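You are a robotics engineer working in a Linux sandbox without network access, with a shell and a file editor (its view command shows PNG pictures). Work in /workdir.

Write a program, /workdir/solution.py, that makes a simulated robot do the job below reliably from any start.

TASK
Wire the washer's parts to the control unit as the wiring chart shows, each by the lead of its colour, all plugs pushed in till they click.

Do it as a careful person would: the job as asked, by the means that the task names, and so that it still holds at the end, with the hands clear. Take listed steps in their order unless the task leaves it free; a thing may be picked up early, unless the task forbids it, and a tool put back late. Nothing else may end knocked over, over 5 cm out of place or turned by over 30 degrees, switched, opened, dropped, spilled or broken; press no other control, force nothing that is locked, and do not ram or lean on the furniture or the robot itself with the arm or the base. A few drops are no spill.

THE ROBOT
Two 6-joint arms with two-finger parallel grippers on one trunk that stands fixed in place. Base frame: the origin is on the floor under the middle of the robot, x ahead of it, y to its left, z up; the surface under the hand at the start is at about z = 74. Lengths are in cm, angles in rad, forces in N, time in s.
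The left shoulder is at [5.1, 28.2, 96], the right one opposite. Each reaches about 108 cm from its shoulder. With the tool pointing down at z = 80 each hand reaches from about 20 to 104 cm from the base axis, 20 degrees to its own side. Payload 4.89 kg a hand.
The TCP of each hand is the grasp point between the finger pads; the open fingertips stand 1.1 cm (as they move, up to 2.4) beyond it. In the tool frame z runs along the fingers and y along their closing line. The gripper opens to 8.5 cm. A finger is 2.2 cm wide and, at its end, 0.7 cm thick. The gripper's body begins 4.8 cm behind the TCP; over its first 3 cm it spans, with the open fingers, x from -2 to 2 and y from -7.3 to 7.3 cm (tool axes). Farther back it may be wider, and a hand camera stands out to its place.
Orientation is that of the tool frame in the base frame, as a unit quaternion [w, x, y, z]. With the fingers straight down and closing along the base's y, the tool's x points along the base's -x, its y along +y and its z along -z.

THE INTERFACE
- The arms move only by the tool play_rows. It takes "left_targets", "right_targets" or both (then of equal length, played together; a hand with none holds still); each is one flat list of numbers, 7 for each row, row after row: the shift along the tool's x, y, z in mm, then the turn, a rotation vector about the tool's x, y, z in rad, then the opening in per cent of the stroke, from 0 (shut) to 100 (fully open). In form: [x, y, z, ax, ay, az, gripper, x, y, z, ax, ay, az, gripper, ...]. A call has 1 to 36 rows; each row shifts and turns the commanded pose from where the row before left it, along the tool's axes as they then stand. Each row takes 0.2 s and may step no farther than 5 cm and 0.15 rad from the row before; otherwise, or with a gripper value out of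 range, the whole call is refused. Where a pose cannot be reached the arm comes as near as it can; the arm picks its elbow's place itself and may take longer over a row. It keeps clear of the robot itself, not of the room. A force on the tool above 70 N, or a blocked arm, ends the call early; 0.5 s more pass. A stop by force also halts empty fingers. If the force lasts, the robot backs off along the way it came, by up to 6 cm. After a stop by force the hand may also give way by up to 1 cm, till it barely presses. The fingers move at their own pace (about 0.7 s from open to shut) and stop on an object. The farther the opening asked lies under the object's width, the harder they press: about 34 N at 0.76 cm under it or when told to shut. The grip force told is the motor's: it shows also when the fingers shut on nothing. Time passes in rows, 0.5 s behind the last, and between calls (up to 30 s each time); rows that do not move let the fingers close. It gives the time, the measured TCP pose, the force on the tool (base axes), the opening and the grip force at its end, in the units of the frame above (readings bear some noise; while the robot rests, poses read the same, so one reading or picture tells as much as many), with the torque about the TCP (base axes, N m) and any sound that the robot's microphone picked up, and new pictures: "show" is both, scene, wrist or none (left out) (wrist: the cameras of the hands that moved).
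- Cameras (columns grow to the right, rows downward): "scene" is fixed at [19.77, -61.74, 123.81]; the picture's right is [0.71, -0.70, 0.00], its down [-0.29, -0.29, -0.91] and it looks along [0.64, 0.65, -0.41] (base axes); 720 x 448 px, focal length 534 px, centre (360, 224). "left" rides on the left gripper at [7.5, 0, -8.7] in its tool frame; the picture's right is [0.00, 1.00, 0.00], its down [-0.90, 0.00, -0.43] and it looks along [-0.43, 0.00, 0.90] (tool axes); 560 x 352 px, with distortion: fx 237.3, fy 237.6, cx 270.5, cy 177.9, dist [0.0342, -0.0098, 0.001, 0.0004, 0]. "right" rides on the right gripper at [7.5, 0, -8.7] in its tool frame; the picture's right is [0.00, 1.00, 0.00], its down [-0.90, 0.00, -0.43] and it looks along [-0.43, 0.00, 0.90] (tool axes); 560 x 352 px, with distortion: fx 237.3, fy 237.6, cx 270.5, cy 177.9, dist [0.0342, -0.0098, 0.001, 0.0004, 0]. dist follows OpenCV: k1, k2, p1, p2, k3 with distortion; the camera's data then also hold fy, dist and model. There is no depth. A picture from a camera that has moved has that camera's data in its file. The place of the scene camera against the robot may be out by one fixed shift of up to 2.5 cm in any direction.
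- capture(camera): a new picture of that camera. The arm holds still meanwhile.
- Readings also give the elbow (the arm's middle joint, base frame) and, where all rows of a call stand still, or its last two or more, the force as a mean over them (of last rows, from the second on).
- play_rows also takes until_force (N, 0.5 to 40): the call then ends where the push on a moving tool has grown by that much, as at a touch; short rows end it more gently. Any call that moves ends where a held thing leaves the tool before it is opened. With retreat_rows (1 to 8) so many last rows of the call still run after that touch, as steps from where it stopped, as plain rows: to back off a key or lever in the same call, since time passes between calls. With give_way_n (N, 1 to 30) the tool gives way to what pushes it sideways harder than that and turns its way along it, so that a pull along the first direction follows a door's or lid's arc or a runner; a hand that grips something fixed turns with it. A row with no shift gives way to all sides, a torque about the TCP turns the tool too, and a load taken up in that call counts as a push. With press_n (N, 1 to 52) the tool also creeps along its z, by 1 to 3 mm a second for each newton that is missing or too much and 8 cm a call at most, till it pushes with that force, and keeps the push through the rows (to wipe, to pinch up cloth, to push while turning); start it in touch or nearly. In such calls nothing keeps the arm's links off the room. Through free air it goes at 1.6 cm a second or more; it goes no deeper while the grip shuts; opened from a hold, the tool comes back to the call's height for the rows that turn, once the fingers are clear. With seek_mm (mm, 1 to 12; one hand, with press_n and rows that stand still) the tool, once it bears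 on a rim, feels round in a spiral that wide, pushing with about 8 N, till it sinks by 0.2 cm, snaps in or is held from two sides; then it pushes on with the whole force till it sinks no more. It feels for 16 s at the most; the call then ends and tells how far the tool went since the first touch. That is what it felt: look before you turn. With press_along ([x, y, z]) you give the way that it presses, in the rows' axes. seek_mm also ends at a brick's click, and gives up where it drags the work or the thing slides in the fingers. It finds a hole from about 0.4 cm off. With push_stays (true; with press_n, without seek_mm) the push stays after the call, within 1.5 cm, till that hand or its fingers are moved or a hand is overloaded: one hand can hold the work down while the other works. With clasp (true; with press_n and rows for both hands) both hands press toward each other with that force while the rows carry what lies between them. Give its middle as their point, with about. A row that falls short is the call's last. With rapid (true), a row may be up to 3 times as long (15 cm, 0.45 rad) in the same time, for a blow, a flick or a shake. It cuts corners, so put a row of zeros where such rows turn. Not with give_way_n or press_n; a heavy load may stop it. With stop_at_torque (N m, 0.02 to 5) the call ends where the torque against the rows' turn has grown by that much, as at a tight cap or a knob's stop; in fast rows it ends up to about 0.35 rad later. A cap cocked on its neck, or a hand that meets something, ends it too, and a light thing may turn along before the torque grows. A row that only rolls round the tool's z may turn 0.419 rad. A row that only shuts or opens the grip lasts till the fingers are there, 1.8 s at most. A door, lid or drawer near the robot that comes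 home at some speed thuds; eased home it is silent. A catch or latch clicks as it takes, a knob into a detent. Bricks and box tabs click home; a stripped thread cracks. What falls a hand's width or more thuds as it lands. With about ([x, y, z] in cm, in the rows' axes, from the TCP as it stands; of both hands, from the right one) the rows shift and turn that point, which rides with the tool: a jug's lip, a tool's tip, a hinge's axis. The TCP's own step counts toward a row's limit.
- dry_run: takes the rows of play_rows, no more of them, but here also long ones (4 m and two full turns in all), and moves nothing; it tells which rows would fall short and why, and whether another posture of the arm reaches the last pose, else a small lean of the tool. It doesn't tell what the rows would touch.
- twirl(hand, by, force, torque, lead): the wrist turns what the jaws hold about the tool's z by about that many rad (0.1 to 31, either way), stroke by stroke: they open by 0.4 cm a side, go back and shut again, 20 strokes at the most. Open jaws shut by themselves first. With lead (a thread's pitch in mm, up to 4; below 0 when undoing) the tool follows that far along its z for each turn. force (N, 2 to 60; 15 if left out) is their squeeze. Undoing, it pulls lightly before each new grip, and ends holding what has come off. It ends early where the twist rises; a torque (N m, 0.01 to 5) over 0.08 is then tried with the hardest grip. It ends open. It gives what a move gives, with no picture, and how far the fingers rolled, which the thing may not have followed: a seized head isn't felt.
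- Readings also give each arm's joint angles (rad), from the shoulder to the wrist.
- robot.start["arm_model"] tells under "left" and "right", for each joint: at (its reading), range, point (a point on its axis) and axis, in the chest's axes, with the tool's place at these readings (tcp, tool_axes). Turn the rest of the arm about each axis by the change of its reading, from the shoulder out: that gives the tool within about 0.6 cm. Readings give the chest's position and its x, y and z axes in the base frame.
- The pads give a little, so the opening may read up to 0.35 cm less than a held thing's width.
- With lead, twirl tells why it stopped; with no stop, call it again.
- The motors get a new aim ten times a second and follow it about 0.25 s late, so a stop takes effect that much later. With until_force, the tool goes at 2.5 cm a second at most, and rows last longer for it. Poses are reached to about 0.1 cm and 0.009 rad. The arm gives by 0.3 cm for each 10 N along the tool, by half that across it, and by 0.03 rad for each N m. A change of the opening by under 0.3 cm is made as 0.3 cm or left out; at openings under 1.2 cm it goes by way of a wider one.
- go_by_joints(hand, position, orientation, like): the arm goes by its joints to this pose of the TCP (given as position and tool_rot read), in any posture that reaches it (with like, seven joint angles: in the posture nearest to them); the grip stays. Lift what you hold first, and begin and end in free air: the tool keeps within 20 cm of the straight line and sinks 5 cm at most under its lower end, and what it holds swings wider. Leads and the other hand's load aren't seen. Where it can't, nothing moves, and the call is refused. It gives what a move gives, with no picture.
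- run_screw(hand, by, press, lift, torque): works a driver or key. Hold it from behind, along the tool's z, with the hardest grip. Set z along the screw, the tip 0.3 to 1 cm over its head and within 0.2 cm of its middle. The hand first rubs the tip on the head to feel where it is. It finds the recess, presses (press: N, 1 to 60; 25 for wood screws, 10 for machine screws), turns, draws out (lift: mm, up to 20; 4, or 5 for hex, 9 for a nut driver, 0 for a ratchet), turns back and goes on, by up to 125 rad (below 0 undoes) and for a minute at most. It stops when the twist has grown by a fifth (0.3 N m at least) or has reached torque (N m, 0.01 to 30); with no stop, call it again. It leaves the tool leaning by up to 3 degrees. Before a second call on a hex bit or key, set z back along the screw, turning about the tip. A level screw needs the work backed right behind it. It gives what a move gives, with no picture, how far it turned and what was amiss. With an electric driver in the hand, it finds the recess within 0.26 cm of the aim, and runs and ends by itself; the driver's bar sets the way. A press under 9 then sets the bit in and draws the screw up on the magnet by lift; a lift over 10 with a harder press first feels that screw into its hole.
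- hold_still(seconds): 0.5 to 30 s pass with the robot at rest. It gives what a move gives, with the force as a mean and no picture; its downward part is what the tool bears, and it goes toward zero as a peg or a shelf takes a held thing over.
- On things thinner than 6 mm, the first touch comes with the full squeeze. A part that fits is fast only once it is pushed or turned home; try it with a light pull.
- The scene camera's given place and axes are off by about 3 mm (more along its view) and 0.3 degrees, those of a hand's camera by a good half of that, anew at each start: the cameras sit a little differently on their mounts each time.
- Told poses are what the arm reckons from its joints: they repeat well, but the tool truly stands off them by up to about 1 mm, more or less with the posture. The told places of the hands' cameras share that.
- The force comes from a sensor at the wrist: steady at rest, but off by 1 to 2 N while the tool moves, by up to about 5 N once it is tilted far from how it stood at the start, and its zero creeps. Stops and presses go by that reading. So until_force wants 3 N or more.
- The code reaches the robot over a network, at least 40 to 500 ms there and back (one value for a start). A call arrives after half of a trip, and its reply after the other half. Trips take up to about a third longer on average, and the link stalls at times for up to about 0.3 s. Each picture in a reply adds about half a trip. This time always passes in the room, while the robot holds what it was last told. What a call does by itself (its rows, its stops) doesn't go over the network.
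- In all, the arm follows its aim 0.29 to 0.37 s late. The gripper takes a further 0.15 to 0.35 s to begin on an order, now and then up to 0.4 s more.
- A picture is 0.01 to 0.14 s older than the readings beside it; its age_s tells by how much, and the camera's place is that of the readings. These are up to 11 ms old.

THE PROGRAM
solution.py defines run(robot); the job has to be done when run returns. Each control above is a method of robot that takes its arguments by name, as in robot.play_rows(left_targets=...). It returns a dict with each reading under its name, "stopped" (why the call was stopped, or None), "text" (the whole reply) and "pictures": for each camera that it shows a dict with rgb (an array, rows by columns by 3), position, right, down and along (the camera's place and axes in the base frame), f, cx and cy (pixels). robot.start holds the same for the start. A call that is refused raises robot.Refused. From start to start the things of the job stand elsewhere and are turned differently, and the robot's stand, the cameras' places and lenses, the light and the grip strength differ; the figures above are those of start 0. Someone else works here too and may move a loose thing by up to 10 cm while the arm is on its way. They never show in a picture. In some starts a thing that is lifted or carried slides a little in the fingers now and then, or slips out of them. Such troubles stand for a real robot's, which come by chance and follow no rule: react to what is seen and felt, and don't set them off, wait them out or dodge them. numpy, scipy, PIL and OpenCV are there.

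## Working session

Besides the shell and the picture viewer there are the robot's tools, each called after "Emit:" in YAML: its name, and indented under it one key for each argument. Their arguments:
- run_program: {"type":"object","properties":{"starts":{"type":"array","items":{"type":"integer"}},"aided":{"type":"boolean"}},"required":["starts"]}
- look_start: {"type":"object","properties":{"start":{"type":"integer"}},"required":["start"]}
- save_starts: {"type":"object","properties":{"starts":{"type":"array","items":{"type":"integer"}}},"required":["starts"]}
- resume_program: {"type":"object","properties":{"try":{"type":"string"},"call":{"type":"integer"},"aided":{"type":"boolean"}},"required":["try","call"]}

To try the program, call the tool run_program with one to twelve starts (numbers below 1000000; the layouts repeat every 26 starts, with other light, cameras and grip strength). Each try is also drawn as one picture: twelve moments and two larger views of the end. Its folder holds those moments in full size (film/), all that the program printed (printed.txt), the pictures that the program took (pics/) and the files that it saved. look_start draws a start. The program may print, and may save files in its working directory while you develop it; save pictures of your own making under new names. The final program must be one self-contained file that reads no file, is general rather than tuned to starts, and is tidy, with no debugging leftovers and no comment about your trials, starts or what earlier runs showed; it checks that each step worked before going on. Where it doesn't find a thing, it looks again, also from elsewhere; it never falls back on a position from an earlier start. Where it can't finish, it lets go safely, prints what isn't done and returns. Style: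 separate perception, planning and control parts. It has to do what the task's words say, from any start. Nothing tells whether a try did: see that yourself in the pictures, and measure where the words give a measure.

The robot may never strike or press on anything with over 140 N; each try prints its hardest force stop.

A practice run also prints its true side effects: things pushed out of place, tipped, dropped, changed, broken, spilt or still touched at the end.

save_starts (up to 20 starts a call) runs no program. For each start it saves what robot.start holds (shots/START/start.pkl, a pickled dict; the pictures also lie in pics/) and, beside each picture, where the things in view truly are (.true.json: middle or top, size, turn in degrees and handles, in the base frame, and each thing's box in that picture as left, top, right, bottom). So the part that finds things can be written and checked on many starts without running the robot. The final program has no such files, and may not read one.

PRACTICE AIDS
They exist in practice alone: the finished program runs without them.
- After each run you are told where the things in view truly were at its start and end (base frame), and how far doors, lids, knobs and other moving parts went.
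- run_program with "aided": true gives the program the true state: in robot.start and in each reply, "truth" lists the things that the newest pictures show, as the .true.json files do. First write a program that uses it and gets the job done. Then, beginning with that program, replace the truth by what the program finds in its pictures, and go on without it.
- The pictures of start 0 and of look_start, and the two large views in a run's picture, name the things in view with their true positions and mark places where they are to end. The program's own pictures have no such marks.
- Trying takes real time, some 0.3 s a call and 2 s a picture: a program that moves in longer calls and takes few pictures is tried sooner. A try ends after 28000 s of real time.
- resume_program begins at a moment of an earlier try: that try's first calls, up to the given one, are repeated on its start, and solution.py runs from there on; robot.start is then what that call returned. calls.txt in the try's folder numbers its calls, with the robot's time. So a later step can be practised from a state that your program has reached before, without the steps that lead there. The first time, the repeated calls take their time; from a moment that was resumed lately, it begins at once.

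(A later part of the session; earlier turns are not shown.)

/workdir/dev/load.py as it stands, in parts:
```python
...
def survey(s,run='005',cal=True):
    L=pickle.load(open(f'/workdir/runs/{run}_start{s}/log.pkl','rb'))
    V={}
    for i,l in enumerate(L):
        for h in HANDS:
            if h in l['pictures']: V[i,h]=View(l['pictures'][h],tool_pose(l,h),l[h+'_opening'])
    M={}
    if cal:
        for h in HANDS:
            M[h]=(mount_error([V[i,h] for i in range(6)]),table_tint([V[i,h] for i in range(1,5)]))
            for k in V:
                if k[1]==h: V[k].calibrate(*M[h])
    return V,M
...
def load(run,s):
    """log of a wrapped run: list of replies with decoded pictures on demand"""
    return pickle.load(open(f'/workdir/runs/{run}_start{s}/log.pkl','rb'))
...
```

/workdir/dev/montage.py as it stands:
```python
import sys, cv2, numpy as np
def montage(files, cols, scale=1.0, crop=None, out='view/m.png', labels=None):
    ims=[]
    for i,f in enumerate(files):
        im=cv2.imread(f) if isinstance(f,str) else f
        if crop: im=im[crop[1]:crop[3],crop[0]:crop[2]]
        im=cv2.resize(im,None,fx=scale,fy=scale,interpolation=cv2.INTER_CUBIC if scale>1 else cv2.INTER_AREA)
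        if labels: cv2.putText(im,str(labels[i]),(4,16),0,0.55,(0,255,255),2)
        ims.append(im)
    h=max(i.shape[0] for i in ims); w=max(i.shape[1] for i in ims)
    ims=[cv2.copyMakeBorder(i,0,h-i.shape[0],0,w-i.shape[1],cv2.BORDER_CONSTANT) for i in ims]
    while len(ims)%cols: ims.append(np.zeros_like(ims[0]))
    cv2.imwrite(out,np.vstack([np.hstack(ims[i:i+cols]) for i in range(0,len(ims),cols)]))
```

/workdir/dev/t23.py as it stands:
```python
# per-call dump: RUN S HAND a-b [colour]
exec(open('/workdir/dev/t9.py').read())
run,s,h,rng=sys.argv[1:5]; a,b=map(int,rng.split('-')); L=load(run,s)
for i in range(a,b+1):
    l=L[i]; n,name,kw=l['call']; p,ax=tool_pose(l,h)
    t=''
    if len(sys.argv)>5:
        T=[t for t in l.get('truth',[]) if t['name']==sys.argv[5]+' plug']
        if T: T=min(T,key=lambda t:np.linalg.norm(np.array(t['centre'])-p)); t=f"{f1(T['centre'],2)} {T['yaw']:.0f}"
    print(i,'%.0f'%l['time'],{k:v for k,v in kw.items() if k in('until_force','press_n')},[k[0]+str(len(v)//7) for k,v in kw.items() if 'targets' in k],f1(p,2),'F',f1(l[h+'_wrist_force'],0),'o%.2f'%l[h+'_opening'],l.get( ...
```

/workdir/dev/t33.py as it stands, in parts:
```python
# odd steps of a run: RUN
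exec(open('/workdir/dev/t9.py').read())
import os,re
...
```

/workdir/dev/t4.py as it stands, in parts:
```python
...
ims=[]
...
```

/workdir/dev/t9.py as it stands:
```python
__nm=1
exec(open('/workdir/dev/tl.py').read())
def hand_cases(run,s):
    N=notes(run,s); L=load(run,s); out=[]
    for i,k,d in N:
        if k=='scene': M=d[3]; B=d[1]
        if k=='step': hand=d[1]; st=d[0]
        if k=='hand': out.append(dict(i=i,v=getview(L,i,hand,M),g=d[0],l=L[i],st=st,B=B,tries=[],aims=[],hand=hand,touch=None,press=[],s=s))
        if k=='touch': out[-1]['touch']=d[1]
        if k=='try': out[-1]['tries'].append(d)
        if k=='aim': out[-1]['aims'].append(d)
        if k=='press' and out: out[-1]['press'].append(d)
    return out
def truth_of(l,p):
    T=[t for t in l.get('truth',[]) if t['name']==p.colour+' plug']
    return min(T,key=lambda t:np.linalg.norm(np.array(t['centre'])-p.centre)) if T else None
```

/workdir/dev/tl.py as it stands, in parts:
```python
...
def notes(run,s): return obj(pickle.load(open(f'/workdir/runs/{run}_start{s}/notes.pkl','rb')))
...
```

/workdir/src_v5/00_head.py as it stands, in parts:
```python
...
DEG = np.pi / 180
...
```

View /workdir/view/a.png

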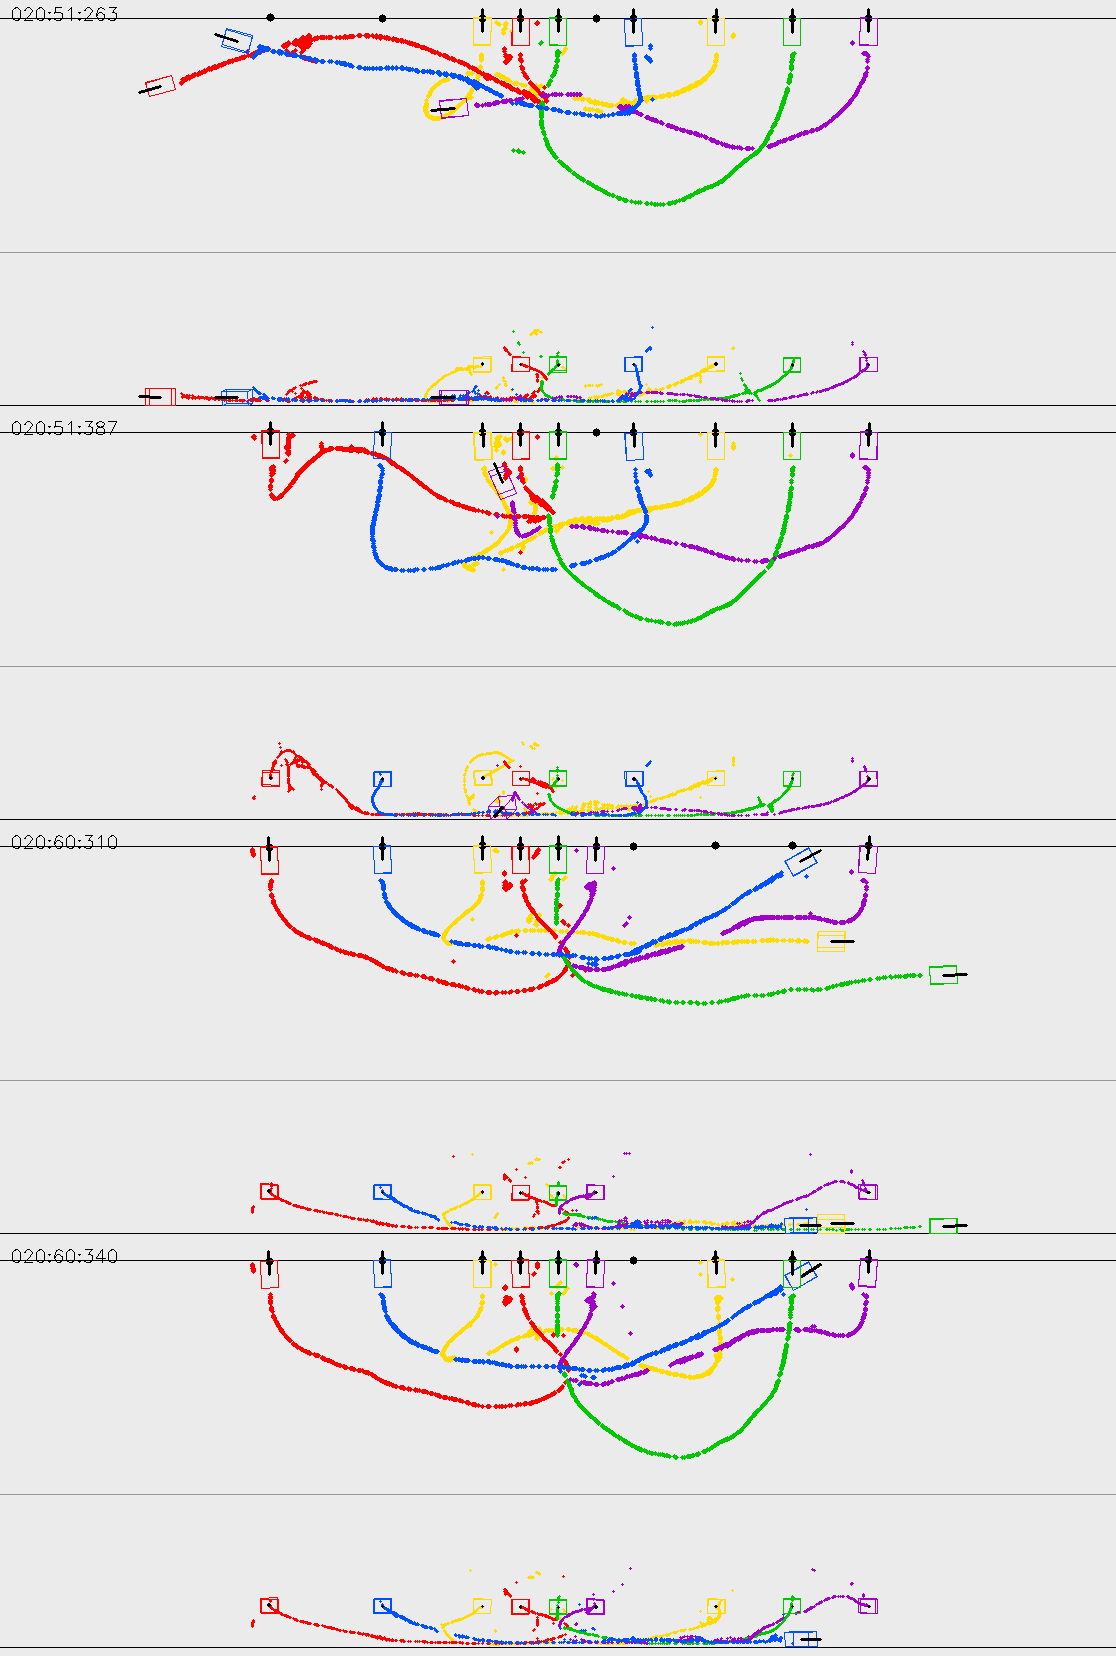

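```bash
cd /workdir && python3 dev/t23.py 020 51 left 263-276 | cut -c1-170; cat dev/tl.py | head -70; ls runs/020_start51/ runs/020_start51/film
```

```text
263 657 {} ['l6', 'r6'] (82.55 24.55 88.98) F (-0 -0 0) o1.28   
264 662 {} ['r7'] (82.57 24.55 88.95) F (-0 -0 -0) o1.28   
265 666 {} ['l13'] (75.70 15.04 89.02) F (-0 0 0) o2.88   
266 668 {} ['l5'] (75.59 15.10 82.54) F (-0 0 1) o2.88   
267 669 {} ['l2'] (75.56 15.45 79.52) F (-1 0 1) o2.88   
268 671 {'until_force': 6} ['l3'] (75.65 15.82 77.09) F (-0 0 0) o2.88   
269 673 {'until_force': 6} ['l5'] (75.98 11.27 77.09) F (-0 1 0) o2.88   
270 675 {} ['l1'] (75.96 11.29 77.09) F (-0 1 0) o1.87   
271 681 {'until_force': 18} ['l20'] (77.05 5.62 83.80) F (4 7 -4) o1.87  stopped in row 11 (left hand): the force on the tool changed by as muc 
272 684 {'until_force': 5} ['l7'] (76.94 5.34 77.69) F (0 2 3) o1.87   
273 686 {} ['l1'] (76.91 5.36 77.67) F (-0 1 1) o2.88   
274 688 {} ['l3'] (76.63 4.78 82.57) F (1 3 -2) o2.88   
275 689 {} ['l2'] (76.34 4.49 90.07) F (-0 0 0) o2.88   
276 692 {} ['l10', 'r10'] (76.11 10.46 88.83) F (0 1 -0) o1.28   
exec(open('/workdir/dev/load.py').read())
def obj(o):
    if isinstance(o,dict) and '_' in o: return globals()[o['_']](**{k:obj(v) for k,v in o.items() if k not in('_','spin')})
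    if isinstance(o,(list,tuple)): return type(o)(obj(x) for x in o)
    if isinstance(o,dict): return {k:obj(v) for k,v in o.items()}
    return o
def notes(run,s): return obj(pickle.load(open(f'/workdir/runs/{run}_start{s}/notes.pkl','rb')))
def f1(v,n=1): return '('+' '.join(f'%.{n}f'%x for x in v)+')'
def pl(p): return f'{p.colour[:3]}{f1(p.centre)} h{p.heading/DEG:.0f} r{p.roll/DEG:.0f} p{np.arcsin(p.axes[2,0])/DEG:.0f} f{p.fit:.2f}'
def desc(g):
    l=g.plug.local(g.tip); z=g.axes[:,2]@heading_frame(g.plug.heading)
    return 'q%d c%.2f %s o%.1f e%.0f z%s'%(g.quarter,g.cost,f1(l,1),g.opening,g.entry@g.plug.axes[:,0],f1(np.arcsin(z[:2])/DEG,0))
def timeline(run,s,full=False):
    N=notes(run,s); out=[]; line=''
    for i,k,d in N:
        if k=='scene':
            if line: out.append(line)
            sc=d[0]; line=f'#{i} {len(sc.loose)}+{len(sc.plugged)}/{len(d[5])}'+('*' if d[4]>14 else '')
            if full: line+='\n    '+'\n    '.join(pl(p) for p in sc.plugs)+'\n'
        elif k=='step': st=d[0]; line+=f' {d[1][0].upper()} {pl(st.grip.plug)} ->{st.socket if st.direct else "shift"} {desc(st.grip)}'
        elif k=='below': pass
        elif k=='hand':
            h,se,sp,rows=d
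            line+=' |hand '+('NOROWS ' if rows is None else '')+f'{f1(h.local(se.centre)[::2],2)} {f1(turn_between(h.axes,se.axes)[:2]/DEG,0)}'+' s'+('None' if sp is None else f1(sp[1:],2))
        elif k=='touch': h,se,t=d; line+=f' |t{f1(h.local(se.centre)[::2],2)} {turn_between(h.axes,se.axes)[1]/DEG:.0f}'+('' if t else ' NOTOUCH')+' |'
        elif k=='aim': pass
        elif k=='turned': line+=f' TURNED {d[0]}'
        elif k=='pin': line+=f' pin[{pl(d[0])} at {d[1] is not None and f1(d[0].local(d[1]))}]'
        elif k=='flat': line+=f' flat[{d[0] and pl(d[0])}]'
        elif k=='regrip': line+=' '+desc(d[0])
        elif k=='haul': line+=f' HAUL {d[-1]} {f1(d[1])} {d[2]}'
        elif k=='try': line+=f' {f1(d[1],2)}{f1(np.array(d[0])/DEG,0)}'
        elif k=='spot': line+=f' spot{f1(d[0][:2])} z{f1(d[1][:,2],2)}'
        elif k=='press': line=line.split(' |P')[0]+f' |P{d[0]} {d[1]} {"click" if d[2] else "NO"}'
        else: line+=f' !!{k} {d}'
    out.append(line)
    return out
if __name__=='__main__' and '__nm' not in globals():
    for s in sys.argv[2:]:
        if s=='full': continue
        print('==',s); print('\n'.join(timeline(sys.argv[1],s,'full' in sys.argv)))
runs/020_start51/:
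calls.txt
film
film.png
log.pkl
notes.pkl
pics
printed.txt
solution.py

runs/020_start51/film:
00_0s.png
01_43s.png
02_98s.png
03_142s.png
04_210s.png
05_297s.png
06_412s.png
07_598s.png
08_827s.png
09_993s.png
10_1163s.png
11_1334s.png
```

```bash
cd /workdir && cat dev/load.py | head -60; cat > dev/t35.py <<'EOF'
# whole pictures: RUN S call:hand ...
exec(open('/workdir/dev/t9.py').read())
run,s=sys.argv[1:3]; L=load(run,s); ims=[]
for a in sys.argv[3:]:
    i,h=a.split(':'); im=cv2.imdecode(L[int(i)]['pictures'][{'l':'left','r':'right'}[h]]['rgb'],1)[...,::-1].copy()
    im=cv2.resize(im,None,fx=1.4,fy=1.4,interpolation=cv2.INTER_CUBIC); cv2.putText(im,a,(5,15),0,.5,(255,255,255)); ims.append(im)
if len(ims)%2: ims.append(ims[0]*0)
cv2.imwrite('/workdir/view/a.png',np.vstack([np.hstack(ims[i:i+2]) for i in range(0,len(ims),2)]))
EOF
python3 dev/t35.py 020 51 266:l 276:l 277:l 282:l 381:l 382:l
```

```text
import glob,pickle,sys,json,time
sys.path.insert(0,'/workdir/dev')
from montage import montage
exec(''.join(open(f).read() for f in sorted(glob.glob('/workdir/src/*.py'))))
np.set_printoptions(precision=2,suppress=True,linewidth=200)
def survey(s,run='005',cal=True):
    L=pickle.load(open(f'/workdir/runs/{run}_start{s}/log.pkl','rb'))
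    V={}
    for i,l in enumerate(L):
        for h in HANDS:
            if h in l['pictures']: V[i,h]=View(l['pictures'][h],tool_pose(l,h),l[h+'_opening'])
    M={}
    if cal:
        for h in HANDS:
            M[h]=(mount_error([V[i,h] for i in range(6)]),table_tint([V[i,h] for i in range(1,5)]))
            for k in V:
                if k[1]==h: V[k].calibrate(*M[h])
    return V,M
def true_plugs(s):
    P={}
    for c in ['scene','left','right']:
        for t in json.load(open(f'/workdir/shots/{s%26}/pics/000_{c}.true.json'))['things']:
            if 'plug' in t['name']: P[(t['name'].split()[0],tuple(t['centre']))]=t
    return P
BGR={'red':(0,0,255),'yellow':(0,220,255),'green':(0,200,0),'blue':(255,80,0),'purple':(200,0,160)}
def draw_scene(sc,board,k=12):
    im=np.full((k*46,k*124,3),235,np.uint8)
    def top(p): return int((62-p[1])*k),int((88-p[0])*k)
    def side(p): return int((62-p[1])*k),int(k*45-(p[2]-74)*k)
    cv2.line(im,(0,k*45),(k*124,k*45),(0,0,0)); cv2.line(im,top([86,62]),top([86,-62]),(0,0,0)); cv2.line(im,top([60,62]),top([60,-62]),(150,150,150))
    for s in board.sockets: cv2.circle(im,top(s),4,(0,0,0),-1)
    for c,P in sc.leads.items():
        for p in P: cv2.circle(im,top(p),2,BGR[c],-1); cv2.circle(im,side(p),1,BGR[c],-1)
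    for p in sc.plugs:
        C=p.place(CORNERS*BODY)
        for f in (top,side):
            for i in range(8):
                for j in (1,2,4):
                    if not i&j: cv2.line(im,f(C[i]),f(C[i|j]),BGR[p.colour],1)
            cv2.line(im,f(p.centre),f(p.tip),(0,0,0),2)
    return im
def load(run,s):
    """log of a wrapped run: list of replies with decoded pictures on demand"""
    return pickle.load(open(f'/workdir/runs/{run}_start{s}/log.pkl','rb'))
def getview(L,i,h,M=None):
    l=L[i]; p=dict(l['pictures'][h]); p['rgb']=cv2.imdecode(p['rgb'],1)
    v=View(p,tool_pose(l,h),l[h+'_opening'])
    return v.calibrate(*M[h]) if M else v
def survey2(s,run='007'):
    L=load(run,s)
    V={(i,h):getview(L,i,h) for i,l in enumerate(L) for h in HANDS if h in l['pictures']}
    M={h:(mount_error([V[i,h] for i in range(5)]),table_tint([V[i,h] for i in range(1,5)])) for h in HANDS}
    for k in V: V[k].calibrate(*M[k[1]])
    return V,M
def bgr(v): return np.ascontiguousarray(v.rgb[...,::-1])
def truth_plug(t):
    ax=heading_frame((t['yaw']+90)*DEG); c=np.array(t['centre'],float)-0.5*ax[:,0]
    return Plug(t['name'].split()[0],c,ax)
def crop(v,plugs,centre=None,r=26,k=5,marks=True,reach=0.3):
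    c=np.round(v.project(plugs[0].centre if centre is None else centre)).astype(int); o=c-r
```

View /workdir/view/a.png

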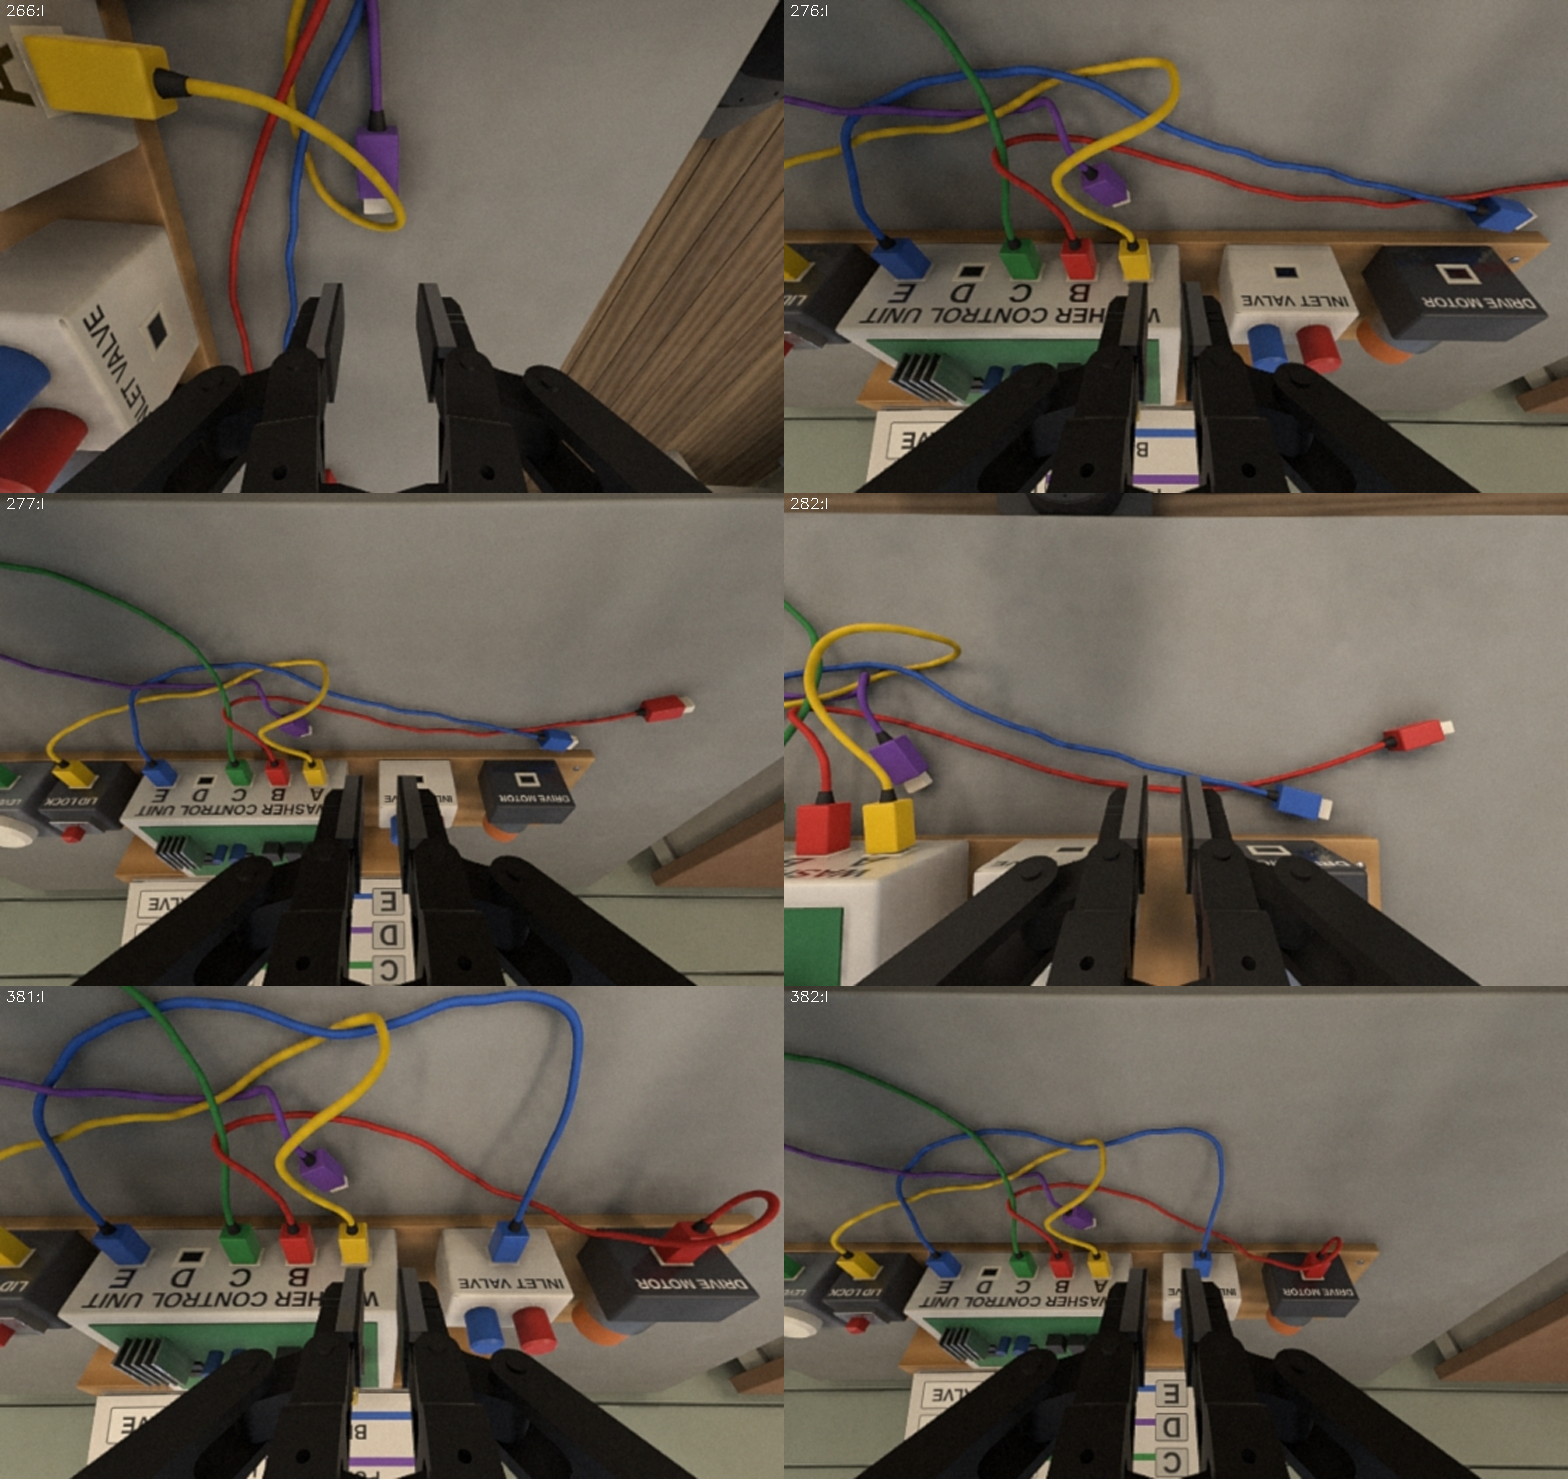

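```bash
cd /workdir && cat > dev/t36.py <<'EOF'
exec(open('/workdir/dev/t9.py').read())
import os
D=[]
for run in sys.argv[1:]:
  for d0 in sorted(glob.glob(f'/workdir/runs/{run}_*')):
    s=os.path.basename(d0).split('_start')[1]
    for i,k,d in notes(run,s):
        if k=='scene':
            sc,B=d[:2]
            for j,p in sc.plugged.items():
                D.append((run,s,i,j,j in d[5],(p.tip-B.sockets[j])@B.axes[:,0],(p.heading-B.heading)/DEG,np.arcsin(p.axes[2,0])/DEG,p.fit))
A=np.array([x[5:] for x in D if x[4]])
print(len(A)); print(np.percentile(A,[0,0.1,1,5,50,95,99,99.9,100],axis=0))
from collections import defaultdict
G=defaultdict(list)
for x in D: G[x[0],x[1],x[3]].append(x)
for k,v in G.items():
    if min(x[5] for x in v)<0.86 or max(abs(x[6]) for x in v)>4.5: print(k,' '.join('%d:%.2f/%.0f%s'%(x[2],x[5],x[6],'' if x[4] else '*') for x in v)[:330])
EOF
python3 dev/t36.py 018 020
```

```text
1982
[[ 0.65 -4.08 -4.3   0.5 ]
 [ 0.76 -3.84 -4.    0.53]
 [ 0.84 -3.22 -3.33  0.56]
 [ 0.91 -1.54 -2.7   0.62]
 [ 1.    0.01 -0.95  0.87]
 [ 1.08  2.21  1.57  0.95]
 [ 1.11  3.01  2.77  0.96]
 [ 1.16  4.77  3.99  0.97]
 [ 1.17 12.78  4.67  0.97]]
('018', '25', 8) 315:0.94/1 333:0.90/2 362:0.93/2 391:0.88/2 421:0.87/3 451:0.85/3 481:0.87/2 499:0.91/2 517:0.88/2 536:0.88/3 555:0.87/3 573:0.87/3 591:0.88/2 610:0.89/2 629:0.89/3
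('018', '27', 6) 219:0.88/1 247:0.86/1 276:0.86/0 294:0.84/1 322:0.86/0 350:0.84/-0
('020', '60', 8) 340:0.92/-1 355:0.91/0 370:0.88/0 385:0.89/0 400:0.91/0 415:0.90/-0 430:0.90/0 445:0.91/-0 460:0.88/-0 475:0.90/3 492:0.70/13 507:0.65/8
('020', '62', 2) 131:0.91/-1 159:0.89/-1 177:0.84/-1 206:0.90/-0 235:0.89/-1 264:0.87/-0 307:0.88/0 325:0.87/0 353:0.89/0
('020', '64', 6) 43:0.83/2 71:0.83/2 99:0.83/4 127:0.81/4 155:0.82/4 183:0.81/5 201:0.81/4 229:0.80/5 258:0.81/5 276:0.82/5 304:0.82/5 332:0.80/5
('020', '69', 7) 157:0.77/-1 186:0.86/1 214:0.84/1 242:0.89/1 260:0.85/2 288:0.87/1 329:0.83/1
('020', '71', 7) 286:0.80/-1 327:0.81/1
```

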